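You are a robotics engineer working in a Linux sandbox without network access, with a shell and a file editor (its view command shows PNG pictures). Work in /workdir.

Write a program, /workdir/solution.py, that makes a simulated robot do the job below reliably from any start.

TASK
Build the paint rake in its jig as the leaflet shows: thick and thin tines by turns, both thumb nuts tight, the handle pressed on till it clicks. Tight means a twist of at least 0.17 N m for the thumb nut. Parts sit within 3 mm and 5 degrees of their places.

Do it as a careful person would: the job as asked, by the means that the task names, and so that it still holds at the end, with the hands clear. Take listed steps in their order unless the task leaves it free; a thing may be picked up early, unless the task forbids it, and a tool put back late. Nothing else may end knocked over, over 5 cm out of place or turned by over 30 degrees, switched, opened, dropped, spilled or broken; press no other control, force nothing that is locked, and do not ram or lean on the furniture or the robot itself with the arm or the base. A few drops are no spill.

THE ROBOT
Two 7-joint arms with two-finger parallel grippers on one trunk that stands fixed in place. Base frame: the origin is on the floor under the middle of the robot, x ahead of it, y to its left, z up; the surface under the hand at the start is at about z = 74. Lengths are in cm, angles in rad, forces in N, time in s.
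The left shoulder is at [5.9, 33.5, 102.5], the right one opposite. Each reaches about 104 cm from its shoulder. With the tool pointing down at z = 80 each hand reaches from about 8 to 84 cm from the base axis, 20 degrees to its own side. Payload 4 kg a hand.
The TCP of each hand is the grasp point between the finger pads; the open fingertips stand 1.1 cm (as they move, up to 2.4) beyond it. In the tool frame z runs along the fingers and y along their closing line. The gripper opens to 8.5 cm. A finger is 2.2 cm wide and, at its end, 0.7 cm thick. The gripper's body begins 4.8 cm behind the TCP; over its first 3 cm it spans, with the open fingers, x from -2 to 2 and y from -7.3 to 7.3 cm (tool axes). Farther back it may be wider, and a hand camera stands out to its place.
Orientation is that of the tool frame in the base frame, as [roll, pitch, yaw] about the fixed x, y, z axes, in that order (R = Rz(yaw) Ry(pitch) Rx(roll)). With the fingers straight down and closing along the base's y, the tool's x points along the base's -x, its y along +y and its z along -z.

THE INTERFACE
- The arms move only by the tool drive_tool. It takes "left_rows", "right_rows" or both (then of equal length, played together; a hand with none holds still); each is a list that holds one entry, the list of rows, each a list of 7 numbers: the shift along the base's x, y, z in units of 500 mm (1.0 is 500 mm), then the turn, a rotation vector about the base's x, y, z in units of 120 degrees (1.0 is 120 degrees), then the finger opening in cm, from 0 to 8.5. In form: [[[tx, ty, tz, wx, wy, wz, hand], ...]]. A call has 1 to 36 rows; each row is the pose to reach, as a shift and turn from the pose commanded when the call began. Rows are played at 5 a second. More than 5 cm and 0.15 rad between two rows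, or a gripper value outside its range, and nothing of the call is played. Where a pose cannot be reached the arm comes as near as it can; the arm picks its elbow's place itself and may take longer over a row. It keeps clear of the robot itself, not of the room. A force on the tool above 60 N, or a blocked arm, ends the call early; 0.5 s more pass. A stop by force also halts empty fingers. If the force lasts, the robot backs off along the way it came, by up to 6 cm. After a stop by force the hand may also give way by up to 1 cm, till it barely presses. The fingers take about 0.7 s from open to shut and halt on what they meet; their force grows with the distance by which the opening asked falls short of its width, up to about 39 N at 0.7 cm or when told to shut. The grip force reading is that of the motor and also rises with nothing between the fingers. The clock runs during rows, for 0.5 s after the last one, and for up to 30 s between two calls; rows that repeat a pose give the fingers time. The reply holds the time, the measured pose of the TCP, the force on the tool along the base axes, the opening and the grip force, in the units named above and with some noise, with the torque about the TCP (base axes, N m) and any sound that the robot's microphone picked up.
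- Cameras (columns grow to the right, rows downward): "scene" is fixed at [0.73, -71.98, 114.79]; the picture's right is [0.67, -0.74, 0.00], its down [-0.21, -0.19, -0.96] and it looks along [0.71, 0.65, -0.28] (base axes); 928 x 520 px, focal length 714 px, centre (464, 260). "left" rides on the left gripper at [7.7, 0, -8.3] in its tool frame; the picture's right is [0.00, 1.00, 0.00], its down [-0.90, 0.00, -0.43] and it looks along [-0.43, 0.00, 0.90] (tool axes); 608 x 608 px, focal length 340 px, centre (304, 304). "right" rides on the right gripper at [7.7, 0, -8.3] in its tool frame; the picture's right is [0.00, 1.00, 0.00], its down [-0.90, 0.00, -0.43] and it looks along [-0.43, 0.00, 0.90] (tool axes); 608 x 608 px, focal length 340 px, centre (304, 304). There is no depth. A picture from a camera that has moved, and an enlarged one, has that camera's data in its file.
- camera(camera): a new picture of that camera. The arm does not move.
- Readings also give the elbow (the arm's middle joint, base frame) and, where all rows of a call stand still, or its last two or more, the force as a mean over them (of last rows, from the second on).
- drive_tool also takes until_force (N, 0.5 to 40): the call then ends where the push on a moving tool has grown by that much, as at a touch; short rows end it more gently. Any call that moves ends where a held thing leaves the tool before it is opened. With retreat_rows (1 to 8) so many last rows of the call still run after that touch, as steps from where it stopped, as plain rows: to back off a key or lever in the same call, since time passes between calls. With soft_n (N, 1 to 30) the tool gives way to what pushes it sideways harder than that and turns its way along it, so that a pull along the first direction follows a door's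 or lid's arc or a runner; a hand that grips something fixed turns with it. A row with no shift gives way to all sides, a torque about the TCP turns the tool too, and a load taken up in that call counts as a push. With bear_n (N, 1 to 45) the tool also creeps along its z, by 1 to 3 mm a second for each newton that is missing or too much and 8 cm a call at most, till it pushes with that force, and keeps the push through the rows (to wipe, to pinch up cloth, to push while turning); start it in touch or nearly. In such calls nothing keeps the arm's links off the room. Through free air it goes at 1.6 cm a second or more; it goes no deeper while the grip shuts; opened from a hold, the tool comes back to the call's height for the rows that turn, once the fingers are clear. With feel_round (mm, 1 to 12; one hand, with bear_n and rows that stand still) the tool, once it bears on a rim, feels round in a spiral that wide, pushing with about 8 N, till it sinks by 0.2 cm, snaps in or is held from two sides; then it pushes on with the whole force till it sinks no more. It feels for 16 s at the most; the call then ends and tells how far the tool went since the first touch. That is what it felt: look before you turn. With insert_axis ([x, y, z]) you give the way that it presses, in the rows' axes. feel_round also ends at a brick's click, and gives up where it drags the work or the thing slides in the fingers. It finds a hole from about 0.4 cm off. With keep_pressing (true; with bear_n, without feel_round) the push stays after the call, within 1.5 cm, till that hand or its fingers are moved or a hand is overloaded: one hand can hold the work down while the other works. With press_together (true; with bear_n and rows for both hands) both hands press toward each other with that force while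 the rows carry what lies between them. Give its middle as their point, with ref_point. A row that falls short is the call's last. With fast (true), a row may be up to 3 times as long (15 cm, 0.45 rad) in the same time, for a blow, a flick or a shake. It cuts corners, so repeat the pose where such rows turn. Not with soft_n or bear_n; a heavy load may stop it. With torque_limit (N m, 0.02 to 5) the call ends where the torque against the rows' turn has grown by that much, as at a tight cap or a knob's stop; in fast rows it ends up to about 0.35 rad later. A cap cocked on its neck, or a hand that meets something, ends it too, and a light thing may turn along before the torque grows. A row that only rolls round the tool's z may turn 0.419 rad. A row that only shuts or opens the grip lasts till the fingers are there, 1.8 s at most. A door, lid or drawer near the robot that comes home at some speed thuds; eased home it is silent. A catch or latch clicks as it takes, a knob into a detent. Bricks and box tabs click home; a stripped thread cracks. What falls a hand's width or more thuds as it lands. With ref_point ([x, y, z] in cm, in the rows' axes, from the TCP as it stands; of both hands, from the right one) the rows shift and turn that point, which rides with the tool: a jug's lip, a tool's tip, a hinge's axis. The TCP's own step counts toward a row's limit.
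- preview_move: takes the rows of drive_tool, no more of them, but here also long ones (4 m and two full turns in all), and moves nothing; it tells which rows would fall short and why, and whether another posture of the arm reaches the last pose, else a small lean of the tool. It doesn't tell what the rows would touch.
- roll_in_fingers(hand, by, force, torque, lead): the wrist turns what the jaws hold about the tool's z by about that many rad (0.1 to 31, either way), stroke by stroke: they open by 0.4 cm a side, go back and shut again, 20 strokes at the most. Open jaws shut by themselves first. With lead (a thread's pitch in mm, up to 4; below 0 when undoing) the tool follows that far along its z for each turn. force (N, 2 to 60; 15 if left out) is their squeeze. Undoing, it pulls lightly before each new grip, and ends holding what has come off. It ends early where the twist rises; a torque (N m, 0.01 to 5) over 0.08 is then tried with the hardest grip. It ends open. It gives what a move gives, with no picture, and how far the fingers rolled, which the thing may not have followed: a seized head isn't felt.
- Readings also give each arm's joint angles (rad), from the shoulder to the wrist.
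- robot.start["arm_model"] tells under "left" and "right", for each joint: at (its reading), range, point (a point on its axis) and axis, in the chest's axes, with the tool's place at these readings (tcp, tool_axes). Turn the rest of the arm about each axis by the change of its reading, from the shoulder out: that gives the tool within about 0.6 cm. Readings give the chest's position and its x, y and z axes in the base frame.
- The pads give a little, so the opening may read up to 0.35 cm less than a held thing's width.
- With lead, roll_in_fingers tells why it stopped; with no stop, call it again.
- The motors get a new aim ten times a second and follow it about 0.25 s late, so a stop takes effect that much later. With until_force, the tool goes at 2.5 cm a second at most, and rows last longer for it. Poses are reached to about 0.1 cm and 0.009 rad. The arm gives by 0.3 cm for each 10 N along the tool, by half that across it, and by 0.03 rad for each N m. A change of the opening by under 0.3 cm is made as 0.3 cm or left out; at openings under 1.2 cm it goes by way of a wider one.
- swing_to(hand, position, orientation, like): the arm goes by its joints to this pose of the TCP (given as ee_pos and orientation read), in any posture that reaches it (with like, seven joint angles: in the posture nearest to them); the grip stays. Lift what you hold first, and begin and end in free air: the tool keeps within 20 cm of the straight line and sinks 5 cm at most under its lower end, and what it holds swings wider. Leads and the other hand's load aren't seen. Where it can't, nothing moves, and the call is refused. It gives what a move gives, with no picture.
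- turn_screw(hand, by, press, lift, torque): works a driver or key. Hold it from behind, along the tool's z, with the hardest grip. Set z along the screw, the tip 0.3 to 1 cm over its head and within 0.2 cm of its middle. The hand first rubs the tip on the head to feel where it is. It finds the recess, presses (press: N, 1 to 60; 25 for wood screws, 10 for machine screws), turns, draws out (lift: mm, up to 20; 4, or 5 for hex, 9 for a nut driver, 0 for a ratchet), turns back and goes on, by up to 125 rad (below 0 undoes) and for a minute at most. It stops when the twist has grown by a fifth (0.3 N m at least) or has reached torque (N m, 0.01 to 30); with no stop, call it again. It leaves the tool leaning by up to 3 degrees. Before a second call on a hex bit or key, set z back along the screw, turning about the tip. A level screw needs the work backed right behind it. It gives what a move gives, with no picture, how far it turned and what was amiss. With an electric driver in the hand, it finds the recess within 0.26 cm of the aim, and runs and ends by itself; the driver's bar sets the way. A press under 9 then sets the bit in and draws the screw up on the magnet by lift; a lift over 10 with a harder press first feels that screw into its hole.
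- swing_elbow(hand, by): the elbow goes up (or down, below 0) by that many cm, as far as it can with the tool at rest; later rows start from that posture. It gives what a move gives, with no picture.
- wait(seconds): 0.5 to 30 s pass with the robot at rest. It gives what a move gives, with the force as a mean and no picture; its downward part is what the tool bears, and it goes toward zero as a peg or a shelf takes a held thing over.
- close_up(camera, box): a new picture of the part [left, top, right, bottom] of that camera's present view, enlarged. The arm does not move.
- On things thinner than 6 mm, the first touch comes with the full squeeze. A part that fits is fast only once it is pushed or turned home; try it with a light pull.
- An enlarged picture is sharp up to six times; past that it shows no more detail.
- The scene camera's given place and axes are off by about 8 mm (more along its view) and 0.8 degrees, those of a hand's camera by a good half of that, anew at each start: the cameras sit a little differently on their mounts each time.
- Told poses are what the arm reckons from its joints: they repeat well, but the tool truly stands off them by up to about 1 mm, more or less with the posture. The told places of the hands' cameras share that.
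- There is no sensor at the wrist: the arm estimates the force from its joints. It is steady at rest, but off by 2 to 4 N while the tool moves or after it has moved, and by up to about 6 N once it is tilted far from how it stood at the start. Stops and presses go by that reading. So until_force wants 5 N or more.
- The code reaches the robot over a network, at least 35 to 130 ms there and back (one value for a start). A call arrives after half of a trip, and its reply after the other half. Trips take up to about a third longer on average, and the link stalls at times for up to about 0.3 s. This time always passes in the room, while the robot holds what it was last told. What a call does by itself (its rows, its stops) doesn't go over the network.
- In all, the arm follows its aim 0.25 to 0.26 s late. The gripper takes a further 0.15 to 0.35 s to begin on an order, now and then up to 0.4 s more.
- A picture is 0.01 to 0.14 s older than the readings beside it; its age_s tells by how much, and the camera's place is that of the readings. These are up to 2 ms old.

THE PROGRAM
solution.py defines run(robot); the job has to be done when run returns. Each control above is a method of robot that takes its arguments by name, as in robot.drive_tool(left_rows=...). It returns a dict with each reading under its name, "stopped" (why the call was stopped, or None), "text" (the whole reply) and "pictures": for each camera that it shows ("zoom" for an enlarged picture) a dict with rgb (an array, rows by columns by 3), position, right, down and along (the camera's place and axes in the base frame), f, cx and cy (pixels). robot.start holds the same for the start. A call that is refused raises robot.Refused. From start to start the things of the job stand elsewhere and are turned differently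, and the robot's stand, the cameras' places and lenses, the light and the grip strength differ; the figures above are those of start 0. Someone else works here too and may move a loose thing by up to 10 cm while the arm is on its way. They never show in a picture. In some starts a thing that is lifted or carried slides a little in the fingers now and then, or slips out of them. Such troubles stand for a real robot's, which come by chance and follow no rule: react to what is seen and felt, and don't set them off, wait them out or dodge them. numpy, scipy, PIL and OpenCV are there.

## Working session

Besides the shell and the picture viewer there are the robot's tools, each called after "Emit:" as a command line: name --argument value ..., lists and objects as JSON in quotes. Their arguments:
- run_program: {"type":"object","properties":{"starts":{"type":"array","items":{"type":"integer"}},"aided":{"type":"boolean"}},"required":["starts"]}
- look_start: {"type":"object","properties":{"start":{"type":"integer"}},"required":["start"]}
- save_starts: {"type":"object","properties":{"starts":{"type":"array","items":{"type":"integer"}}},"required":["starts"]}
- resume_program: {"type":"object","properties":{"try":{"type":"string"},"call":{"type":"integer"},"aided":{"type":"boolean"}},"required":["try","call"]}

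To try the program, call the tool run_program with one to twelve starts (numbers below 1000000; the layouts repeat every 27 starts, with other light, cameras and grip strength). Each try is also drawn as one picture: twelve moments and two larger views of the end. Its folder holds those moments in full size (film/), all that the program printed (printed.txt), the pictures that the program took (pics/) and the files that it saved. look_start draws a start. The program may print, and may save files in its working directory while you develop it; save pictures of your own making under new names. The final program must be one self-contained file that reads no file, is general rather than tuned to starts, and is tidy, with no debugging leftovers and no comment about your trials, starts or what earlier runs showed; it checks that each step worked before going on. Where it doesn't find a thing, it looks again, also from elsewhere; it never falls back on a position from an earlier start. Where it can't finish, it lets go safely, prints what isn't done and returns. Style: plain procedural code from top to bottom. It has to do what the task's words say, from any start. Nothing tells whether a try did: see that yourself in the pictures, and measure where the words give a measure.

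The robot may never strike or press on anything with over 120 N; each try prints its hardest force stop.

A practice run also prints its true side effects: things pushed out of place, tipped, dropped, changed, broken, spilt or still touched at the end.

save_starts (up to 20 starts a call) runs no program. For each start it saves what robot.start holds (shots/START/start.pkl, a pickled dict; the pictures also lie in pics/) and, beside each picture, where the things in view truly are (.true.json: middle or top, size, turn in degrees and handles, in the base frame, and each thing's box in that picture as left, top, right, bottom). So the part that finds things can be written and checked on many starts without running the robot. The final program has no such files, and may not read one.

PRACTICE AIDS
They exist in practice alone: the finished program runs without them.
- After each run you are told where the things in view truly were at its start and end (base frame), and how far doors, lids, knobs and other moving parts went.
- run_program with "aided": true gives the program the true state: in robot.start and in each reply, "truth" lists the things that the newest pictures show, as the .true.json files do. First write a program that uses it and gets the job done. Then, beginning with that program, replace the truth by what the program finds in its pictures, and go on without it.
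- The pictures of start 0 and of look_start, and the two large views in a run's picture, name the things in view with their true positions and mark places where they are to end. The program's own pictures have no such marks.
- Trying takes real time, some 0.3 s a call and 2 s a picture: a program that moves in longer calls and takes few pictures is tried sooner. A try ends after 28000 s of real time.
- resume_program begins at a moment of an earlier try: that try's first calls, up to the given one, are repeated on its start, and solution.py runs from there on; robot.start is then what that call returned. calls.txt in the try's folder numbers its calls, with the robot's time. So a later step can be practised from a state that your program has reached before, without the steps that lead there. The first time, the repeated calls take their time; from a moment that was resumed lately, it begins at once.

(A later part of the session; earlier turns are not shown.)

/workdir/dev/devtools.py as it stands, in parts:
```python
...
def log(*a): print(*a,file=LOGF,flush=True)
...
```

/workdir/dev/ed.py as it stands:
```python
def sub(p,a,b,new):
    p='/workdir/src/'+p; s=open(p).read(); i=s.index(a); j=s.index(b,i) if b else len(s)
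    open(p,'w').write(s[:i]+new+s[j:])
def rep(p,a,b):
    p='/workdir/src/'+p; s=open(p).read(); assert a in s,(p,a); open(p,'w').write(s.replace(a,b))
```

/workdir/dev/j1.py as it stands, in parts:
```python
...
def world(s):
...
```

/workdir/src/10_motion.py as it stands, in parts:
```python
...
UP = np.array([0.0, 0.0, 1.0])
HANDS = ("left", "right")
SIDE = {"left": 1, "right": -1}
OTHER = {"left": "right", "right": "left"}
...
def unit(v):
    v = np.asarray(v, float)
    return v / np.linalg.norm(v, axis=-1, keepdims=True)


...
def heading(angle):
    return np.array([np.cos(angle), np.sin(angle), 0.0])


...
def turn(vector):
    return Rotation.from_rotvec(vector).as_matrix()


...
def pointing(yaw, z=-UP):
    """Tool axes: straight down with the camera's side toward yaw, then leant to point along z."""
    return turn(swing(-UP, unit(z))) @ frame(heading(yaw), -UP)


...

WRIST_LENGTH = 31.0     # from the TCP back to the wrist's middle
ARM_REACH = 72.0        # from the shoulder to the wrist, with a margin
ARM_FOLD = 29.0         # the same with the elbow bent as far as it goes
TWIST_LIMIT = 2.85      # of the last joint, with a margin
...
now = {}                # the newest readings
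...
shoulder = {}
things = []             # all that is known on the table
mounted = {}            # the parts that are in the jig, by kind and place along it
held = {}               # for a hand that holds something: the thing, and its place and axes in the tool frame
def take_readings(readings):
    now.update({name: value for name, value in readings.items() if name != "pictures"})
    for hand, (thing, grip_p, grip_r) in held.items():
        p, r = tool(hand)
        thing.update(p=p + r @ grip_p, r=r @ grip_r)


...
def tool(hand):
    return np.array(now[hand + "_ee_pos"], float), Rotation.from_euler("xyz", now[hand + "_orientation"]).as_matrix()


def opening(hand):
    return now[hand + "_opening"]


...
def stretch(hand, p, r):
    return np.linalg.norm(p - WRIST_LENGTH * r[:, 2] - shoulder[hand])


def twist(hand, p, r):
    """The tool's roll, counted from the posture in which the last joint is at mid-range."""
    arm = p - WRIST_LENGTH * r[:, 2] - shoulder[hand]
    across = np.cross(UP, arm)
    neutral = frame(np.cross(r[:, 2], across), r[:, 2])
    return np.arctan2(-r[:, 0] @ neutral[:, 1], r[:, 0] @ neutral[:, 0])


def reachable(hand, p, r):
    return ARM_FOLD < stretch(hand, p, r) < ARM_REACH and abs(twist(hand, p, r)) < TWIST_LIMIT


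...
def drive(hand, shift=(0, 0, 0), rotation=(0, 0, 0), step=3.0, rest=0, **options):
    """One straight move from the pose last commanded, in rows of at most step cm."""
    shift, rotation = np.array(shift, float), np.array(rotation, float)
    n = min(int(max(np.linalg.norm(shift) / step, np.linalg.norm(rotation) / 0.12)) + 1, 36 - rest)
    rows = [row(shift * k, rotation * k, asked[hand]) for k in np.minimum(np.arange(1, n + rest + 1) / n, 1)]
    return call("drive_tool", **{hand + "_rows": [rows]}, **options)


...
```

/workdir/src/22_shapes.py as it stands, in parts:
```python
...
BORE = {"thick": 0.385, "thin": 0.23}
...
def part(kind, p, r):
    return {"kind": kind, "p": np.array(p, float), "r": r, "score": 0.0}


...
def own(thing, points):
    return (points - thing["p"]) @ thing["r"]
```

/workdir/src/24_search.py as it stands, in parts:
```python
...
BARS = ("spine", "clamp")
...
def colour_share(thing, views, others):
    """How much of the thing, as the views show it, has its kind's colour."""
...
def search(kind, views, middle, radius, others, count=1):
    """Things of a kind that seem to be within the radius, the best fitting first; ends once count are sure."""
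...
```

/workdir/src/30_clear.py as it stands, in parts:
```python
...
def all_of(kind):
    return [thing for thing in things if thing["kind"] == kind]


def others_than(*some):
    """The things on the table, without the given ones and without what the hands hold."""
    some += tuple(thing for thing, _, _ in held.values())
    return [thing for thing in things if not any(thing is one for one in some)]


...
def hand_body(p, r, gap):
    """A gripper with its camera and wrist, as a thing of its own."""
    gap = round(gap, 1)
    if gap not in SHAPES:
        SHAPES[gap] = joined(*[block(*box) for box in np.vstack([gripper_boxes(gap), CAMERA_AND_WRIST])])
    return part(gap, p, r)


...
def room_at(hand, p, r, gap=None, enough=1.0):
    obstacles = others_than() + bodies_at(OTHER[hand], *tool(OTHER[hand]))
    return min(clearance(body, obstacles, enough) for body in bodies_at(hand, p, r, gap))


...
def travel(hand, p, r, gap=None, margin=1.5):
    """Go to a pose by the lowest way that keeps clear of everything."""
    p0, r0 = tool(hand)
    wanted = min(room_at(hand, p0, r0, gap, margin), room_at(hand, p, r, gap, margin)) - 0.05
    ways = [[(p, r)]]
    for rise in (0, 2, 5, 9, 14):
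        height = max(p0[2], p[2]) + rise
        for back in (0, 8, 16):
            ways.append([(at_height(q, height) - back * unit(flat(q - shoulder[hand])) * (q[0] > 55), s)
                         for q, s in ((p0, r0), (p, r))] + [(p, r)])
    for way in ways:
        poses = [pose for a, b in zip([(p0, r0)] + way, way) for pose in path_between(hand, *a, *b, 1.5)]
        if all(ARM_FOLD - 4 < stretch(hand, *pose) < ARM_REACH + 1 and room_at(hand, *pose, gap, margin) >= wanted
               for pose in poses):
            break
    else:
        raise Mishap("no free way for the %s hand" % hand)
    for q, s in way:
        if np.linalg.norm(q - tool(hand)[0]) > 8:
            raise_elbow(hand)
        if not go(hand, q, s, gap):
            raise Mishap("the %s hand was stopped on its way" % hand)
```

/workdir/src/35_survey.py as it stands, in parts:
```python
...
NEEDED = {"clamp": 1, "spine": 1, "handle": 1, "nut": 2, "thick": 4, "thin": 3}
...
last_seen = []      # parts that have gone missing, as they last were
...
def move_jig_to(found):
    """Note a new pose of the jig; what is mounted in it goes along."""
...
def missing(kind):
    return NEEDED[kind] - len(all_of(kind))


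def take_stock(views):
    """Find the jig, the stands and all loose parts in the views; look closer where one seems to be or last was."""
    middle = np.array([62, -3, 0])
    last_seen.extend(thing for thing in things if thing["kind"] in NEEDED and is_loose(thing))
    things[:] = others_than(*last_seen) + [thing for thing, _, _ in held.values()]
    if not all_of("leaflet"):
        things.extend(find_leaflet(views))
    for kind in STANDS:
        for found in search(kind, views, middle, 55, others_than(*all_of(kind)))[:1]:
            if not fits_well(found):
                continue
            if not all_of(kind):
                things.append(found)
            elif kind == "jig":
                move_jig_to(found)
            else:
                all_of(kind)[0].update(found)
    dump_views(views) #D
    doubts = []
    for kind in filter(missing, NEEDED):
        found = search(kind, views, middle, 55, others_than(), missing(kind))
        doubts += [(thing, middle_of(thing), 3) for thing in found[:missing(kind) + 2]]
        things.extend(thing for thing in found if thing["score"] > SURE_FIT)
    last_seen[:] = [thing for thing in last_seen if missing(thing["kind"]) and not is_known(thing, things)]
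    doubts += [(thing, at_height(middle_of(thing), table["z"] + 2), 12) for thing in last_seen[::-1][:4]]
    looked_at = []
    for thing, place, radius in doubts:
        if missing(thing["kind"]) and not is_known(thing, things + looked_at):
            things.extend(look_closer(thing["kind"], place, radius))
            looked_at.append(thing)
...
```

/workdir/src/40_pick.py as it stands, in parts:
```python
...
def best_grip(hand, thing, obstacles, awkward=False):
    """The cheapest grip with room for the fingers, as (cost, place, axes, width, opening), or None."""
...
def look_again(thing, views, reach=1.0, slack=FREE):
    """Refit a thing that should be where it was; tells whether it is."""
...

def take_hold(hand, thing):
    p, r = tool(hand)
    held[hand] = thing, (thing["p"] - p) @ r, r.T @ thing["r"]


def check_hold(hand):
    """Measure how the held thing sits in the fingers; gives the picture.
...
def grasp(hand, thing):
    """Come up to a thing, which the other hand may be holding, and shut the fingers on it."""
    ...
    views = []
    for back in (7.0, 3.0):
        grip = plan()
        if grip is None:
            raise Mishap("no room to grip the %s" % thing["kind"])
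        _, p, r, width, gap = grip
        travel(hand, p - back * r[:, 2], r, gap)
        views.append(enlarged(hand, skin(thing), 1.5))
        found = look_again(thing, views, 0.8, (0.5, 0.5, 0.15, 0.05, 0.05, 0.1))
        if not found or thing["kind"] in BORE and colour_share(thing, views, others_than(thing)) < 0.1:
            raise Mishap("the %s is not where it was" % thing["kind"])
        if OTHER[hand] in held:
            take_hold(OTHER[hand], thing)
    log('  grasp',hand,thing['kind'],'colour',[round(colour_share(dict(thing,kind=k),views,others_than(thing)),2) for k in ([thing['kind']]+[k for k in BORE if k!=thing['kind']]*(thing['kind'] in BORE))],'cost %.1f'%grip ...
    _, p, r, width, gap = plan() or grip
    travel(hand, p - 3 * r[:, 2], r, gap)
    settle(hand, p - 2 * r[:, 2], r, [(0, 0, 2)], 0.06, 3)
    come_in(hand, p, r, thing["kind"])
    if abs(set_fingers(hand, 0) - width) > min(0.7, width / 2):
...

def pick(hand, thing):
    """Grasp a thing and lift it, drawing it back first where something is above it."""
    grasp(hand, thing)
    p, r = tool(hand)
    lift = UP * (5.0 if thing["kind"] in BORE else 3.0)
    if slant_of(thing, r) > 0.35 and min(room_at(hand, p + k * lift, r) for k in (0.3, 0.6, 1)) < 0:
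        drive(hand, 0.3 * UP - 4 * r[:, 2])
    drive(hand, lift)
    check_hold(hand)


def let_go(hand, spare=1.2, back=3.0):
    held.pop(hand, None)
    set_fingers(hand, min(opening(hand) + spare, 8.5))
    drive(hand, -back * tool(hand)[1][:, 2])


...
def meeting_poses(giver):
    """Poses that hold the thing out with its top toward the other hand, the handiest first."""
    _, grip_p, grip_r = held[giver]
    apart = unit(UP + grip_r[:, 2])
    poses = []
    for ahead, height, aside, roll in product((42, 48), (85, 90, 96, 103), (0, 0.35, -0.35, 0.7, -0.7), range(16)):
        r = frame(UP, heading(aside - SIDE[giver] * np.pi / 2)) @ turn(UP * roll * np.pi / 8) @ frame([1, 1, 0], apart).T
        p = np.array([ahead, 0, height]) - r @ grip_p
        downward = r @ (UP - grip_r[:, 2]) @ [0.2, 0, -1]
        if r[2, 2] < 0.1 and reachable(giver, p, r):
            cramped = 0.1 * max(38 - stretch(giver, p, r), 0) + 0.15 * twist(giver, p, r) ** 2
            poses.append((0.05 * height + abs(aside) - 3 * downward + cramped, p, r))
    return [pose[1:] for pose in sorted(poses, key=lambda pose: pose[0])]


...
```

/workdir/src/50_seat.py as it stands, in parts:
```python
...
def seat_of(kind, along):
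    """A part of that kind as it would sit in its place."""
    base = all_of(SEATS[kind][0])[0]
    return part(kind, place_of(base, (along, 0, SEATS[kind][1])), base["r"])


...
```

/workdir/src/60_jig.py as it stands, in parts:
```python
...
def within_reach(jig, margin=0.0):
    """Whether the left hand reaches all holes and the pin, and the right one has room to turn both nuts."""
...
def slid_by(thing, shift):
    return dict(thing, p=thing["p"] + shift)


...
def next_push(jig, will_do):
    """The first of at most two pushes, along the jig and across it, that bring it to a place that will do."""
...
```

```bash
cd /workdir; cat > /tmp/e.py <<'EOF'
exec(open('/workdir/dev/ed.py').read())
rep('10_motion.py','''WRIST_LENGTH = 31.0     # from the TCP back to the wrist's middle
''','''UPPER_ARM, FOREARM = 42.1, 31.4
WRIST_LENGTH = 31.0     # from the TCP back to the wrist's middle
''')
rep('10_motion.py','''def reachable(hand, p, r):
    return ARM_FOLD < stretch(hand, p, r) < ARM_REACH and abs(twist(hand, p, r)) < TWIST_LIMIT
''','''def wrist_bend(hand, p, r):
    """How far the tool is bent down from the forearm's line, with the elbow up. Past zero the wrist may flip."""
    arm = p - WRIST_LENGTH * r[:, 2] - shoulder[hand]
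    length = np.linalg.norm(arm)
    dip = np.arccos(np.clip((length ** 2 + FOREARM ** 2 - UPPER_ARM ** 2) / (2 * length * FOREARM), -1, 1))
    return r[:, 2] @ turn(unit(np.cross(UP, arm)) * (dip + np.pi / 2)) @ arm / length


def reachable(hand, p, r):
    return (ARM_FOLD < stretch(hand, p, r) < ARM_REACH and abs(twist(hand, p, r)) < TWIST_LIMIT
            and wrist_bend(hand, p, r) > 0.15)
''')
rep('30_clear.py','''        if all(ARM_FOLD - 4 < stretch(hand, *pose) < ARM_REACH + 1 and room_at(hand, *pose, gap, margin) >= wanted
               for pose in poses):''','''        if all(ARM_FOLD - 4 < stretch(hand, *pose) < ARM_REACH + 1 and wrist_bend(hand, *pose) > least_bend
               and room_at(hand, *pose, gap, margin) >= wanted for pose in poses):''')
rep('30_clear.py','''    ways = [[(p, r)]]
''','''    least_bend = min(wrist_bend(hand, p0, r0), wrist_bend(hand, p, r), 0.1) - 0.1
    ways = [[(p, r)]]
''')
rep('40_pick.py','''        found = look_again(thing, views, 0.8, (0.5, 0.5, 0.15, 0.05, 0.05, 0.1))
        if not found or thing["kind"] in BORE and colour_share(thing, views, others_than(thing)) < 0.1:
''','''        if not look_again(thing, views, 0.8, (0.5, 0.5, 0.15, 0.05, 0.05, 0.1)) or is_other_tine(thing, views):
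''')
rep('40_pick.py','''def take_hold(hand, thing):''','''def is_other_tine(thing, views):
    """Whether a tine has the colour of the other kind of tine rather than its own."""
    if thing["kind"] not in BORE:
        return False
    shares = {kind: colour_share(dict(thing, kind=kind), views, others_than(thing)) for kind in BORE}
    return max(shares.values()) > shares[thing["kind"]] + 0.4


def take_hold(hand, thing):''')
sub('40_pick.py','def pick(','def let_go','''def way_out(hand):
    """The level draw after which the held thing lifts clear of whatever is over it."""
    p, r = tool(hand)

    def trouble(draw):
        points = [p + 0.4 * UP + k * draw for k in np.linspace(0.2, 1, 5)] + [p + draw + h * UP for h in range(1, 11)]
        return sum(0.4 - room_at(hand, q, r, enough=0.4) for q in points) + 0.02 * np.linalg.norm(draw)

    if trouble(np.zeros(3)) < 0.3:
        return np.zeros(3)
    return min((length * heading(k * np.pi / 6) for length in (0, 1.5, 3, 5, 7) for k in range(12)), key=trouble)


def pick(hand, thing):
    """Grasp a thing and lift it; one that does not stand upright may first have to come out from under something."""
    grasp(hand, thing)
    upright = thing["r"][2, 2] > 0.95 and (thing["kind"] in BORE or tool(hand)[1][2, 2] < -0.95)
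    draw = np.zeros(3) if upright else way_out(hand)
    if draw.any():
        log('  draw',draw) #D
        drive(hand, 0.4 * UP)
        drive(hand, draw, step=0.5, until_force=10)
    drive(hand, UP * (5.0 if thing["kind"] in BORE else 3.0))
    check_hold(hand)


''')
rep('35_survey.py','''    for kind in filter(missing, NEEDED):
        found = search(kind, views, middle, 55, others_than(), missing(kind))
''','''    for kind in filter(missing, NEEDED):
        found = search(kind, views, *search_area(kind), others_than(), missing(kind))
''')
rep('35_survey.py','''        for found in search(kind, views, middle, 55, others_than(*all_of(kind)))[:1]:''','''        for found in search(kind, views, *search_area(kind), others_than(*all_of(kind)))[:1]:''')
rep('35_survey.py','''    middle = np.array([62, -3, 0])
    last_seen.extend''','''    last_seen.extend''')
rep('35_survey.py','''def take_stock(views):''','''def search_area(kind):
    """The middle and radius of where a kind may be: all that the hands reach, or for tines, round rack and jig."""
    stands = [stand["p"] for stand in all_of("rack") + all_of("jig")]
    return (np.mean(stands, axis=0), 42) if kind in BORE and len(stands) == 2 else (np.array([62, -3, 0]), 55)


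def take_stock(views):''')
rep('40_pick.py','product((42, 48), (85, 90, 96, 103)','product((44, 50, 56), (85, 90, 96, 103)')
rep('40_pick.py','''            cramped = 0.1 * max(38 - stretch(giver, p, r), 0) + 0.15 * twist(giver, p, r) ** 2''','''            cramped = 3 * max(0.45 - wrist_bend(giver, p, r), 0) + 0.15 * twist(giver, p, r) ** 2''')
EOF
python3 /tmp/e.py; cat dev/p1.py; timeout 500 python3 dev/j1.py | grep -c back;  timeout 500 python3 dev/j1.py | grep -i 'mishap'
```

```text
exec(open('/workdir/dev/lib.py').read())
run=glob.glob('/workdir/runs/'+sys.argv[1].replace('_','_start'))[0]; c=np.array(eval(sys.argv[2])); half=float(sys.argv[3]); lo,hi=map(int,sys.argv[4:6])
ims=[]
from PIL import ImageDraw
for f in sorted(glob.glob(run+'/pics/*.json')):
    if 'true' in f: continue
    k=int(f.split('/')[-1].split('_')[0])
    if not lo<=k<=hi: continue
    J=json.load(open(f)); ax=np.column_stack([J['right'],J['down'],J['along']]); q=(c-J['position'])@ax
    im=np.array(Image.open(f[:-5]+'.png').convert('RGB')); fl=J.get('f',J.get('focal')); 
    if q[2]<3: continue
    uv=q[:2]/q[2]*fl+[J['cx'],J['cy']]
    if not (10<uv[0]<im.shape[1]-10 and 10<uv[1]<im.shape[0]-10): continue
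    h=half*fl/q[2]; s=100/h
    I=Image.fromarray(cv2.warpAffine(im,np.array([[s,0,100-s*uv[0]],[0,s,100-s*uv[1]]]),(200,200),flags=cv2.INTER_CUBIC)); ImageDraw.Draw(I).text((2,2),str(k),fill=(255,255,0)); ims.append(I)
n=int(sys.argv[6]) if len(sys.argv)>6 else 8
ims=[ims[i] for i in sorted(set(np.linspace(0,len(ims)-1,n).astype(int)))]
mont(ims,'/workdir/dev/m.png',min(8,len(ims)),200)
27
```

```bash
cd /workdir; cat > dev/h1.py <<'EOF'
exec(open('/workdir/dev/j1.py').read().split("if __name__")[0])
class Done(Exception): pass
def setpose(h,p,r,gap):
    now[h+'_ee_pos']=p; now[h+'_orientation']=Rotation.from_matrix(r).as_euler('xyz'); now[h+'_opening']=gap; now[h+'_joint angles']=[0]*6+[-SIDE[h]*twist(h,p,r)]
    take_readings({})
def park(h): setpose(h,np.array([42,40*SIDE[h],102.]),pointing(-SIDE[h]*np.pi/2),opening(h) if h in held else 8.5)
OUT=[]
def go(h,p,r=None,gap=None,step=4):
    setpose(h,p,tool(h)[1] if r is None else r,gap or opening(h)); return True
def raise_elbow(h): pass
def check_hold(h): pass
def grasp(h,thing):
    g=best_grip(h,thing,others_than(thing)+[hand_body(*tool(OTHER[h]),opening(OTHER[h]))])
    o=OTHER[h]; travel(h,g[1]-7*g[2][:,2],g[2],g[4])
    raise Done('at %s bends %.2f %.2f/%.2f tw %.1f %.1f'%(tool(o)[0].round(0),wrist_bend(o,*tool(o)),wrist_bend(h,*tool(h)),wrist_bend(h,g[1],g[2]),twist(o,*tool(o)),twist(h,g[1],g[2])))
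def drive(h,*a,**k): raise Done('at %s z %s bend %.2f top %s'%(tool(h)[0].round(0),tool(h)[1][:,2].round(1),wrist_bend(h,*tool(h)),held[h][0]['r'][:,2].round(1)))
def scene(s):
    world(s); jig=all_of('jig')[0]
    while not within_reach(jig):
        sh,_=next_push(jig,lambda j:within_reach(j,1.0)); move_jig_to(slid_by(jig,sh))
    things[:]=[t for t in things if t['kind'] not in ('spine',)]
    t=seat_of('spine',0); things.append(t); mounted['spine',0]=t
CASES=[('thick',-1.5,.72,a) for a in (1.57,-1.57,1.0,-1.0,2.2,-2.2)]+[('thick',0.4,1.2,a) for a in (0.8,-0.8)]+[('thin',-3.2,.41,a) for a in (2.3,-2.3)]+[('handle',1.1,2.8,a) for a in (1.57,-1.57)]+[('nut',.6,2.45,a) for a in (.55,-.55,1.57)]
for s in map(int,sys.argv[1:]):
  for kind,z,w,a in CASES+[('spine',.7,1.4,1.57),('clamp',.5,1.0,-1.57),('clamp',.5,2.6,3.14)]:
    for h in HANDS:
      out=[]
      for fn in (hand_over,put_down):
        if fn is hand_over and (kind=='nut' or abs(a)<.9): continue
        scene(s); held.clear(); now['left_opening']=now['right_opening']=8.5; park('left');park('right')
        setpose(h,np.array([50,25*SIDE[h],95.]),pointing(0),w)
        gr=(turn([a,0,0]) if kind in BARS else turn([0,a,0]))@turn([np.pi,0,0])
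        gp=np.array([0,0,1.9])-gr@np.array([4*(kind in BARS),0,z])
        t=part(kind,np.zeros(3),gr); things.append(t); held[h]=(t,gp,gr); take_readings({}); t0=time.time()
        try: out.append(str(fn(h)))
        except (Done,Mishap) as e: out.append(('!!' if isinstance(e,Mishap) else '')+str(e))
        out[-1]+=' %.0fs'%(time.time()-t0)
      print(kind,z,a,h[0],' | '.join(out))
EOF
timeout 560 python3 dev/h1.py 5
```

```text
thick -1.5 1.57 l at [56.  2. 90.] bends 0.54 0.63/0.55 tw 1.8 0.5 1s | at [45. 20. 81.] z [ 0. -0. -1.] bend 0.57 top [-1.  0.  0.] 0s
thick -1.5 1.57 r at [56. -2. 90.] bends 0.57 0.65/0.58 tw -1.8 -0.5 1s | at [ 45. -16.  81.] z [ 0. -0. -1.] bend 0.60 top [-1.  0.  0.] 0s
thick -1.5 -1.57 l at [50.  2. 90.] bends 0.47 0.59/0.49 tw -1.3 0.5 0s | at [43. 20. 81.] z [-0. -0. -1.] bend 0.53 top [ 1.  0. -0.] 0s
thick -1.5 -1.57 r at [50. -2. 90.] bends 0.50 0.61/0.52 tw 1.3 -0.5 1s | at [ 43. -16.  81.] z [-0. -0. -1.] bend 0.56 top [ 1.  0. -0.] 0s
thick -1.5 1.0 l False 8s | at [45. -8. 81.] z [ 0.2 -0.  -1. ] bend 0.61 top [-0.9  0.   0.3] 0s
thick -1.5 1.0 r False 10s | at [ 45. -16.  81.] z [ 0.2 -0.  -1. ] bend 0.29 top [-0.9  0.   0.3] 0s
thick -1.5 -1.0 l False 9s | at [39. 20. 81.] z [-0.2 -0.  -1. ] bend 0.73 top [0.9 0.  0.3] 0s
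thick -1.5 -1.0 r False 10s | at [ 43. -16.  81.] z [-0.2 -0.  -1. ] bend 0.79 top [0.9 0.  0.3] 0s
thick -1.5 2.2 l at [56.  3. 90.] bends 0.25 0.36/0.25 tw 1.7 0.6 1s | at [38. 20. 81.] z [-0.3 -0.  -0.9] bend 0.82 top [-1.   0.  -0.3] 0s
thick -1.5 2.2 r at [56. -3. 90.] bends 0.36 0.45/0.36 tw -1.7 -0.6 2s | at [ 46. -16.  81.] z [-0.3 -0.  -0.9] bend 0.91 top [-1.   0.  -0.3] 0s
thick -1.5 -2.2 l at [56.  3. 90.] bends 0.25 0.36/0.25 tw -1.4 0.6 0s | at [34. -4. 81.] z [ 0.4 -0.  -0.9] bend 0.30 top [ 1.   0.  -0.2] 0s
thick -1.5 -2.2 r at [56. -3. 90.] bends 0.36 0.45/0.36 tw 1.5 -0.6 1s | at [34. 16. 81.] z [ 0.4 -0.  -0.9] bend 0.53 top [ 1.   0.  -0.2] 0s
thick 0.4 0.8 l at [43. -8. 81.] z [ 0.5 -0.  -0.9] bend 0.29 top [-1.   0.   0.2] 0s
thick 0.4 0.8 r at [35. 16. 81.] z [ 0.5 -0.  -0.9] bend 0.46 top [-1.   0.   0.2] 0s
thick 0.4 -0.8 l at [45. -8. 81.] z [-0.5 -0.  -0.9] bend 0.94 top [1.  0.  0.2] 0s
thick 0.4 -0.8 r at [ 45. -12.  81.] z [-0.5 -0.  -0.9] bend 0.97 top [1.  0.  0.2] 0s
thin -3.2 2.3 l at [56.  5. 89.] bends 0.23 0.32/0.21 tw 1.6 0.6 1s | at [48. -8. 81.] z [-0.5 -0.  -0.9] bend 0.94 top [-1.  -0.  -0.2] 0s
thin -3.2 2.3 r at [56. -5. 89.] bends 0.19 0.28/0.17 tw -1.6 -0.6 1s | at [ 44. -16.  81.] z [-0.5 -0.  -0.9] bend 0.96 top [-1.  -0.  -0.2] 0s
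thin -3.2 -2.3 l at [56.  5. 89.] bends 0.23 0.32/0.21 tw -1.5 0.6 0s | at [36. -4. 81.] z [ 0.5 -0.  -0.9] bend 0.25 top [ 1.  -0.  -0.2] 0s
thin -3.2 -2.3 r at [56. -5. 89.] bends 0.19 0.28/0.17 tw 1.5 -0.6 1s | at [32. 16. 81.] z [ 0.5 -0.  -0.9] bend 0.49 top [ 1.  -0.  -0.2] 0s
handle 1.1 1.57 l at [56.  1. 87.] bends 0.50 0.64/0.56 tw 1.9 0.6 0s | at [43. 20. 81.] z [ 0. -0. -1.] bend 0.55 top [-1.  0.  0.] 0s
handle 1.1 1.57 r at [56. -1. 87.] bends 0.53 0.66/0.59 tw -1.9 -0.6 1s | at [ 43. -16.  81.] z [ 0. -0. -1.] bend 0.58 top [-1.  0.  0.] 0s
handle 1.1 -1.57 l at [56.  1. 87.] bends 0.50 0.64/0.56 tw -1.3 0.6 0s | at [41. 20. 81.] z [-0. -0. -1.] bend 0.53 top [ 1.  0. -0.] 0s
handle 1.1 -1.57 r at [50. -1. 87.] bends 0.45 0.63/0.53 tw 1.3 -0.6 0s | at [ 41. -16.  81.] z [-0. -0. -1.] bend 0.55 top [ 1.  0. -0.] 0s
nut 0.6 0.55 l at [36. 20. 81.] z [-0.3 -0.  -1. ] bend 0.76 top [-0.2  0.   1. ] 0s
nut 0.6 0.55 r at [ 44. -16.  81.] z [-0.3 -0.  -1. ] bend 0.86 top [-0.2  0.   1. ] 0s
nut 0.6 -0.55 l at [44. -8. 81.] z [ 0.3 -0.  -1. ] bend 0.53 top [0.2 0.  1. ] 0s
nut 0.6 -0.55 r at [44. -8. 81.] z [ 0.3 -0.  -1. ] bend 0.27 top [0.2 0.  1. ] 0s
nut 0.6 1.57 l at [45. -8. 81.] z [-0.6 -0.  -0.8] bend 0.91 top [-0.8 -0.   0.6] 0s
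nut 0.6 1.57 r at [ 37. -16.  81.] z [-0.6 -0.  -0.8] bend 0.94 top [-0.8 -0.   0.6] 0s
spine 0.7 1.57 l at [60.  1. 92.] bends 0.36 0.38/0.25 tw 0.3 -0.3 0s | at [40. 21. 81.] z [ 0.  -0.6 -0.8] bend 0.33 top [ 0.  -0.8  0.6] 0s
spine 0.7 1.57 r at [52. -1. 92.] bends 0.51 0.64/0.57 tw 2.8 0.2 0s | at [ 44. -11.  81.] z [ 0.  -0.6 -0.8] bend 0.87 top [ 0.  -0.8  0.6] 0s
clamp 0.5 -1.57 l at [46.  1. 88.] bends 0.41 0.58/0.48 tw -2.8 -0.3 0s | at [40. 23. 81.] z [ 0.   0.6 -0.8] bend 0.73 top [0.  0.8 0.6] 0s
clamp 0.5 -1.57 r at [60. -1. 91.] bends 0.59 0.62/0.53 tw -0.3 0.3 0s | at [ 48. -13.  81.] z [ 0.   0.6 -0.8] bend 0.34 top [0.  0.8 0.6] 0s
clamp 0.5 3.14 l False 2s | at [40. 20. 82.] z [ 0. -0. -1.] bend 0.53 top [ 0. -0. -1.] 0s
clamp 0.5 3.14 r False 3s | at [ 48. -12.  82.] z [ 0. -0. -1.] bend 0.68 top [ 0. -0. -1.] 0s
```

```bash
cd /workdir; ls -la . src dev | head -100; wc -l src/*; cat dev/build.sh
```

```text
.:
total 132
drwxr-xr-x  9 agent agent  4096 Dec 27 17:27 .
drwxr-xr-x 22 root  root   4096 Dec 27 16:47 ..
drwxr-xr-x  2 agent agent  4096 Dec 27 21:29 __pycache__
drwxr-xr-x  2 agent agent  4096 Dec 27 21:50 dev
drwxr-xr-x  2 agent agent  4096 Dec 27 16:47 pics
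drwxr-xr-x 72 agent agent  4096 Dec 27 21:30 runs
drwxr-xr-x 29 agent agent  4096 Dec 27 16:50 shots
-rw-r--r--  1 agent agent 93322 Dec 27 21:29 solution.py
drwxr-xr-x  2 agent agent  4096 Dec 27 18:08 src
drwxr-xr-x  3 agent agent  4096 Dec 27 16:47 start0

dev:
total 9256
drwxr-xr-x 2 agent agent    4096 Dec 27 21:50 .
drwxr-xr-x 9 agent agent    4096 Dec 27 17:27 ..
-rw-r--r-- 1 agent agent    7560 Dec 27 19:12 24_search_old.txt
-rwxr-xr-x 1 agent agent     248 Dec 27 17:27 build.sh
-rw-r--r-- 1 agent agent     511 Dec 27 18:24 c1.py
-rw-r--r-- 1 agent agent    2047 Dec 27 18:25 c2.py
-rw-r--r-- 1 agent agent    1057 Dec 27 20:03 c3.py
-rw-r--r-- 1 agent agent    3730 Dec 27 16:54 cal1.py
-rw-r--r-- 1 agent agent    3921 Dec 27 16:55 cal2.py
-rw-r--r-- 1 agent agent    2634 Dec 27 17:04 col.py
-rw-r--r-- 1 agent agent     324 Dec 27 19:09 d1.py
-rw-r--r-- 1 agent agent     889 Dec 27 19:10 d2.py
-rw-r--r-- 1 agent agent     941 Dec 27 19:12 d3.py
-rw-r--r-- 1 agent agent    1240 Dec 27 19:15 d4.py
-rw-r--r-- 1 agent agent    4757 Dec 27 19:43 devtools.py
-rw-r--r-- 1 agent agent     262 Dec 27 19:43 ed.py
-rw-r--r-- 1 agent agent     344 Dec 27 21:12 ends.py
-rw-r--r-- 1 agent agent     722 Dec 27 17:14 f1.py
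-rw-r--r-- 1 agent agent     661 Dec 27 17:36 f10.py
-rw-r--r-- 1 agent agent     762 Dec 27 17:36 f11.py
-rw-r--r-- 1 agent agent    1480 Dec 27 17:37 f12.py
-rw-r--r-- 1 agent agent     957 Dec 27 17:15 f2.py
-rw-r--r-- 1 agent agent     448 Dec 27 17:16 f3.py
-rw-r--r-- 1 agent agent     981 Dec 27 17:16 f4.py
-rw-r--r-- 1 agent agent     384 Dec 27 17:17 f5.py
-rw-r--r-- 1 agent agent     267 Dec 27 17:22 f6.py
-rw-r--r-- 1 agent agent    2856 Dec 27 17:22 f7.py
-rw-r--r-- 1 agent agent     336 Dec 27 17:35 f8.py
-rw-r--r-- 1 agent agent    1776 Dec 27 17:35 f9.py
-rw-r--r-- 1 agent agent    1092 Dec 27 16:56 g1.py
-rw-r--r-- 1 agent agent     901 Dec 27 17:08 g2.py
-rw-r--r-- 1 agent agent     610 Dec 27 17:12 g3.py
-rw-r--r-- 1 agent agent    1448 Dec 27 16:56 geo.py
-rw-r--r-- 1 agent agent    2548 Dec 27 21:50 h1.py
-rw-r--r-- 1 agent agent    1797 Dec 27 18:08 j1.py
-rw-r--r-- 1 agent agent    3665 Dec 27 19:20 lib.py
-rw-r--r-- 1 agent agent     593 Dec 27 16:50 list.py
-rw-r--r-- 1 agent agent   24505 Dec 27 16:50 list.txt
-rw-r--r-- 1 agent agent     627 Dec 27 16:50 list2.py
-rw-r--r-- 1 agent agent  907459 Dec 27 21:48 m.png
-rw-r--r-- 1 agent agent     652 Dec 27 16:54 mont.py
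-rw-r--r-- 1 agent agent    1026 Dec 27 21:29 mv.py
-rw-r--r-- 1 agent agent     526 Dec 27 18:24 notes.py
-rw-r--r-- 1 agent agent    1132 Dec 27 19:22 o1.txt
-rw-r--r-- 1 agent agent    1587 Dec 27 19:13 o2.txt
-rw-r--r-- 1 agent agent    1102 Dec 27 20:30 p1.py
-rw-r--r-- 1 agent agent     712 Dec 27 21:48 pics.py
-rw-r--r-- 1 agent agent 2761025 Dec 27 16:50 r0.png
-rw-r--r-- 1 agent agent 2749150 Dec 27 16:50 r1.png
-rw-r--r-- 1 agent agent     530 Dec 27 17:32 r1.py
-rw-r--r-- 1 agent agent 2753380 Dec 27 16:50 r2.png
-rw-r--r-- 1 agent agent     202 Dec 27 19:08 r2.py
-rw-r--r-- 1 agent agent      57 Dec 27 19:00 r3.py
-rw-r--r-- 1 agent agent    1282 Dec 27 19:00 r4.py
-rw-r--r-- 1 agent agent     588 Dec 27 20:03 r5.py
-rw-r--r-- 1 agent agent     991 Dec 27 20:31 r6.py
-rw-r--r-- 1 agent agent      83 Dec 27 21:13 r7.py
-rw-r--r-- 1 agent agent     642 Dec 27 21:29 r8.py
-rw-r--r-- 1 agent agent     497 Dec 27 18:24 s1.py
-rw-r--r-- 1 agent agent     454 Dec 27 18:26 s2.py
-rw-r--r-- 1 agent agent    2735 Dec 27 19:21 scene33.pkl
-rw-r--r-- 1 agent agent    3139 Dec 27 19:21 scene35.pkl
-rw-r--r-- 1 agent agent    2742 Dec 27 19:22 scene37.pkl
-rw-r--r-- 1 agent agent    2540 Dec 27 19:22 scene38.pkl
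-rw-r--r-- 1 agent agent    1180 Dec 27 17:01 t1.py
-rw-r--r-- 1 agent agent    1002 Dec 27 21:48 w1.py
-rw-r--r-- 1 agent agent    2246 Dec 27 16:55 x0.py
-rw-r--r-- 1 agent agent    2473 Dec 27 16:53 x1.py
-rw-r--r-- 1 agent agent     271 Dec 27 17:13 x2.py

src:
total 128
drwxr-xr-x 2 agent agent  4096 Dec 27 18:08 .
drwxr-xr-x 9 agent agent  4096 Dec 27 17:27 ..
-rw-r--r-- 1 agent agent   278 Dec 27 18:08 00_head.py
-rw-r--r-- 1 agent agent  8086 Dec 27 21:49 10_motion.py
-rw-r--r-- 1 agent agent 10158 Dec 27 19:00 20_camera.py
-rw-r--r-- 1 agent agent  5522 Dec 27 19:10 22_shapes.py
-rw-r--r-- 1 agent agent  6652 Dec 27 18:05 23_fit.py
-rw-r--r-- 1 agent agent 12359 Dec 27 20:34 24_search.py
-rw-r--r-- 1 agent agent  4638 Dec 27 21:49 30_clear.py
-rw-r--r-- 1 agent agent  7409 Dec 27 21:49 35_survey.py
-rw-r--r-- 1 agent agent 13658 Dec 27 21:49 40_pick.py
-rw-r--r-- 1 agent agent  5550 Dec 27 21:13 50_seat.py
   11 src/00_head.py
  227 src/10_motion.py
  207 src/20_camera.py
  112 src/22_shapes.py
  110 src/23_fit.py
  229 src/24_search.py
  110 src/30_clear.py
  166 src/35_survey.py
  284 src/40_pick.py
  124 src/50_seat.py
  118 src/55_fasten.py
  120 src/60_jig.py
  136 src/70_job.py
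 1954 total
#!/bin/bash
# build.sh [run.py]: dev build ; build.sh final: strips #D lines
cd /workdir
if [ "$1" = final ]; then cat src/*.py | grep -v '#D$' > solution.py; else cat src/*.py dev/devtools.py $1 > solution.py; fi
python3 -m py_compile solution.py
```

```bash
cd /workdir; cat src/00_head.py src/10_motion.py
```

```text
"""Build the paint rake in its jig: spine, thick tines, thin tines, clamp bar, thumb nuts, handle."""

from itertools import product

import cv2
import numpy as np
from scipy import ndimage
from scipy.optimize import least_squares
from scipy.spatial.transform import Rotation


# ---------------------------------------------------------------- small helpers

UP = np.array([0.0, 0.0, 1.0])
HANDS = ("left", "right")
SIDE = {"left": 1, "right": -1}
OTHER = {"left": "right", "right": "left"}


class Trouble(Exception):
    """A step could not be finished."""


class Mishap(Exception):
    """One go at a step failed; the step is begun again."""


def unit(v):
    v = np.asarray(v, float)
    return v / np.linalg.norm(v, axis=-1, keepdims=True)


def flat(v):
    return np.array([v[0], v[1], 0.0])


def at_height(p, z):
    return np.array([p[0], p[1], z])


def heading(angle):
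    return np.array([np.cos(angle), np.sin(angle), 0.0])


def bearing(v):
    return np.arctan2(v[1], v[0])


def wrap(angle):
    return (angle + np.pi) % (2 * np.pi) - np.pi


def turn(vector):
    return Rotation.from_rotvec(vector).as_matrix()


def turn_between(r_from, r_to):
    return Rotation.from_matrix(r_to @ r_from.T).as_rotvec()


def swing(a, b):
    """The shortest turn that takes the unit vector a to b, as a rotation vector."""
    axis = np.cross(a, b)
    size = np.linalg.norm(axis)
    return axis / size * np.arctan2(size, np.dot(a, b)) if size > 1e-9 else np.zeros(3)


def angle_between(a, b):
    return np.arccos(np.clip(np.dot(a, b), -1, 1))


def frame(x, z):
    """Right-handed axes with the given z and with x as near to the given one as may be."""
    z = unit(z)
    y = unit(np.cross(z, x))
    return np.column_stack([np.cross(y, z), y, z])


def pointing(yaw, z=-UP):
    """Tool axes: straight down with the camera's side toward yaw, then leant to point along z."""
    return turn(swing(-UP, unit(z))) @ frame(heading(yaw), -UP)


def leaning(toward, angle):
    """The direction that leans from straight down toward a bearing."""
    return heading(toward) * np.sin(angle) - UP * np.cos(angle)


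# ---------------------------------------------------------------- the arms

UPPER_ARM, FOREARM = 42.1, 31.4
WRIST_LENGTH = 31.0     # from the TCP back to the wrist's middle
ARM_REACH = 72.0        # from the shoulder to the wrist, with a margin
ARM_FOLD = 29.0         # the same with the elbow bent as far as it goes
TWIST_LIMIT = 2.85      # of the last joint, with a margin

robot = None
now = {}                # the newest readings
asked = {}              # the opening that each hand was last told
shoulder = {}
things = []             # all that is known on the table
mounted = {}            # the parts that are in the jig, by kind and place along it
held = {}               # for a hand that holds something: the thing, and its place and axes in the tool frame


def take_readings(readings):
    now.update({name: value for name, value in readings.items() if name != "pictures"})
    for hand, (thing, grip_p, grip_r) in held.items():
        p, r = tool(hand)
        thing.update(p=p + r @ grip_p, r=r @ grip_r)


def call(control, **arguments):
    try:
        reply = getattr(robot, control)(**arguments)
    except robot.Refused as refusal:
        raise Mishap("a call was refused: %s" % refusal)
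    take_readings(reply)
    if control!='camera' and control!='close_up': trace(control,arguments,reply) #D
    for hand in list(held):
        if "left the tool" in (reply["stopped"] or "") or opening(hand) < 0.2:
            raise Mishap("the %s slipped out of the fingers" % held.pop(hand)[0]["kind"])
    return reply


def tool(hand):
    return np.array(now[hand + "_ee_pos"], float), Rotation.from_euler("xyz", now[hand + "_orientation"]).as_matrix()


def opening(hand):
    return now[hand + "_opening"]


def force(hand):
    return np.array(now[hand + "_ft_force"], float)


def fingertips(gap):
    """How far the fingertips stand beyond the TCP at this opening."""
    return np.interp(gap, [0, 1.2, 2.5, 4, 6, 7.5, 8.5], [2.4, 2.39, 2.33, 2.17, 1.83, 1.43, 1.1])


def stretch(hand, p, r):
    return np.linalg.norm(p - WRIST_LENGTH * r[:, 2] - shoulder[hand])


def twist(hand, p, r):
    """The tool's roll, counted from the posture in which the last joint is at mid-range."""
    arm = p - WRIST_LENGTH * r[:, 2] - shoulder[hand]
    across = np.cross(UP, arm)
    neutral = frame(np.cross(r[:, 2], across), r[:, 2])
    return np.arctan2(-r[:, 0] @ neutral[:, 1], r[:, 0] @ neutral[:, 0])


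def wrist_bend(hand, p, r):
    """How far the tool is bent down from the forearm's line, with the elbow up. Past zero the wrist may flip."""
    arm = p - WRIST_LENGTH * r[:, 2] - shoulder[hand]
    length = np.linalg.norm(arm)
    dip = np.arccos(np.clip((length ** 2 + FOREARM ** 2 - UPPER_ARM ** 2) / (2 * length * FOREARM), -1, 1))
    return r[:, 2] @ turn(unit(np.cross(UP, arm)) * (dip + np.pi / 2)) @ arm / length


def reachable(hand, p, r):
    return (ARM_FOLD < stretch(hand, p, r) < ARM_REACH and abs(twist(hand, p, r)) < TWIST_LIMIT
            and wrist_bend(hand, p, r) > 0.15)


def row(shift, rotation, gap):
    return [*(np.asarray(shift) / 50), *(np.asarray(rotation) / np.radians(120)), float(gap)]


def drive(hand, shift=(0, 0, 0), rotation=(0, 0, 0), step=3.0, rest=0, **options):
    """One straight move from the pose last commanded, in rows of at most step cm."""
    shift, rotation = np.array(shift, float), np.array(rotation, float)
    n = min(int(max(np.linalg.norm(shift) / step, np.linalg.norm(rotation) / 0.12)) + 1, 36 - rest)
    rows = [row(shift * k, rotation * k, asked[hand]) for k in np.minimum(np.arange(1, n + rest + 1) / n, 1)]
    return call("drive_tool", **{hand + "_rows": [rows]}, **options)


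def set_fingers(hand, gap):
    asked[hand] = gap
    drive(hand)
    for _ in range(4):
        before = opening(hand)
        if abs(before - gap) < 0.2:
            break
        drive(hand)
        if abs(opening(hand) - before) < 0.05:
            break
    return opening(hand)


def path_between(hand, p0, r0, p, r, step):
    """Poses on a straight line to (p, r), rolling the way that keeps the last joint in range."""
    start = twist(hand, p0, r0)
    if np.allclose(r0, tool(hand)[1], atol=0.05):
        joint = -SIDE[hand] * now[hand + "_joint angles"][6]
        start = joint + wrap(start - joint)
    lean = swing(r0[:, 2], r[:, 2])
    roll = -turn_between(turn(lean) @ r0, r) @ r[:, 2]
    if np.linalg.norm(lean) > 0.05 or abs(roll) > 0.3:
        angle = start
        for k in np.linspace(0, 1, 21)[1:]:
            rk = turn(lean * k) @ r0 @ turn(-UP * roll * k)
            angle += wrap(twist(hand, p0 + (p - p0) * k, rk) - angle)
        roll -= 2 * np.pi * np.round(angle / (2 * np.pi))
    n = int(max(np.linalg.norm(p - p0) / step, (np.linalg.norm(lean) + abs(roll)) / 0.14)) + 1
    return [(p0 + (p - p0) * k, turn(lean * k) @ r0 @ turn(-UP * roll * k)) for k in np.arange(1, n + 1) / n]


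def go(hand, p, r=None, gap=None, step=4.0):
    """Move the tool straight to a pose; tells whether it got there."""
    p = np.asarray(p, float)
    r = tool(hand)[1] if r is None else r
    if gap is not None:
        asked[hand] = gap
    poses = [tool(hand)] + path_between(hand, *tool(hand), p, r, step)
    for first in range(0, len(poses) - 1, 20):
        p0, r0 = poses[first]
        rows = [row(pk - p0, turn_between(r0, rk), asked[hand]) for pk, rk in poses[first + 1:first + 21]]
        if call("drive_tool", **{hand + "_rows": [rows]})["stopped"]:
            return False
    p1, r1 = tool(hand)
    return np.linalg.norm(p1 - p) < 0.6 and np.linalg.norm(turn_between(r1, r)) < 0.05


def settle(hand, p, r, points=((0, 0, 0),), within=0.05, tries=8):
    """Nudge the tool till the given points of its frame are where the pose (p, r) has them."""
    points = np.array(points, float)
    for k in range(tries + 1):
        p1, r1 = tool(hand)
        miss = np.linalg.norm(((p1 - p) + points @ (r1 - r).T) * [1, 1, 0.4], axis=1).max()
        if miss < within * (1 + 0.08 * k) or k == tries:
            return miss
        rotation = turn_between(r1, r)
        middle = points.mean(axis=0)
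        gain = 1.0 if miss > 0.2 else 0.7
        drive(hand, gain * (p + r @ middle - p1 - turn(rotation) @ r1 @ middle), gain * rotation)
```

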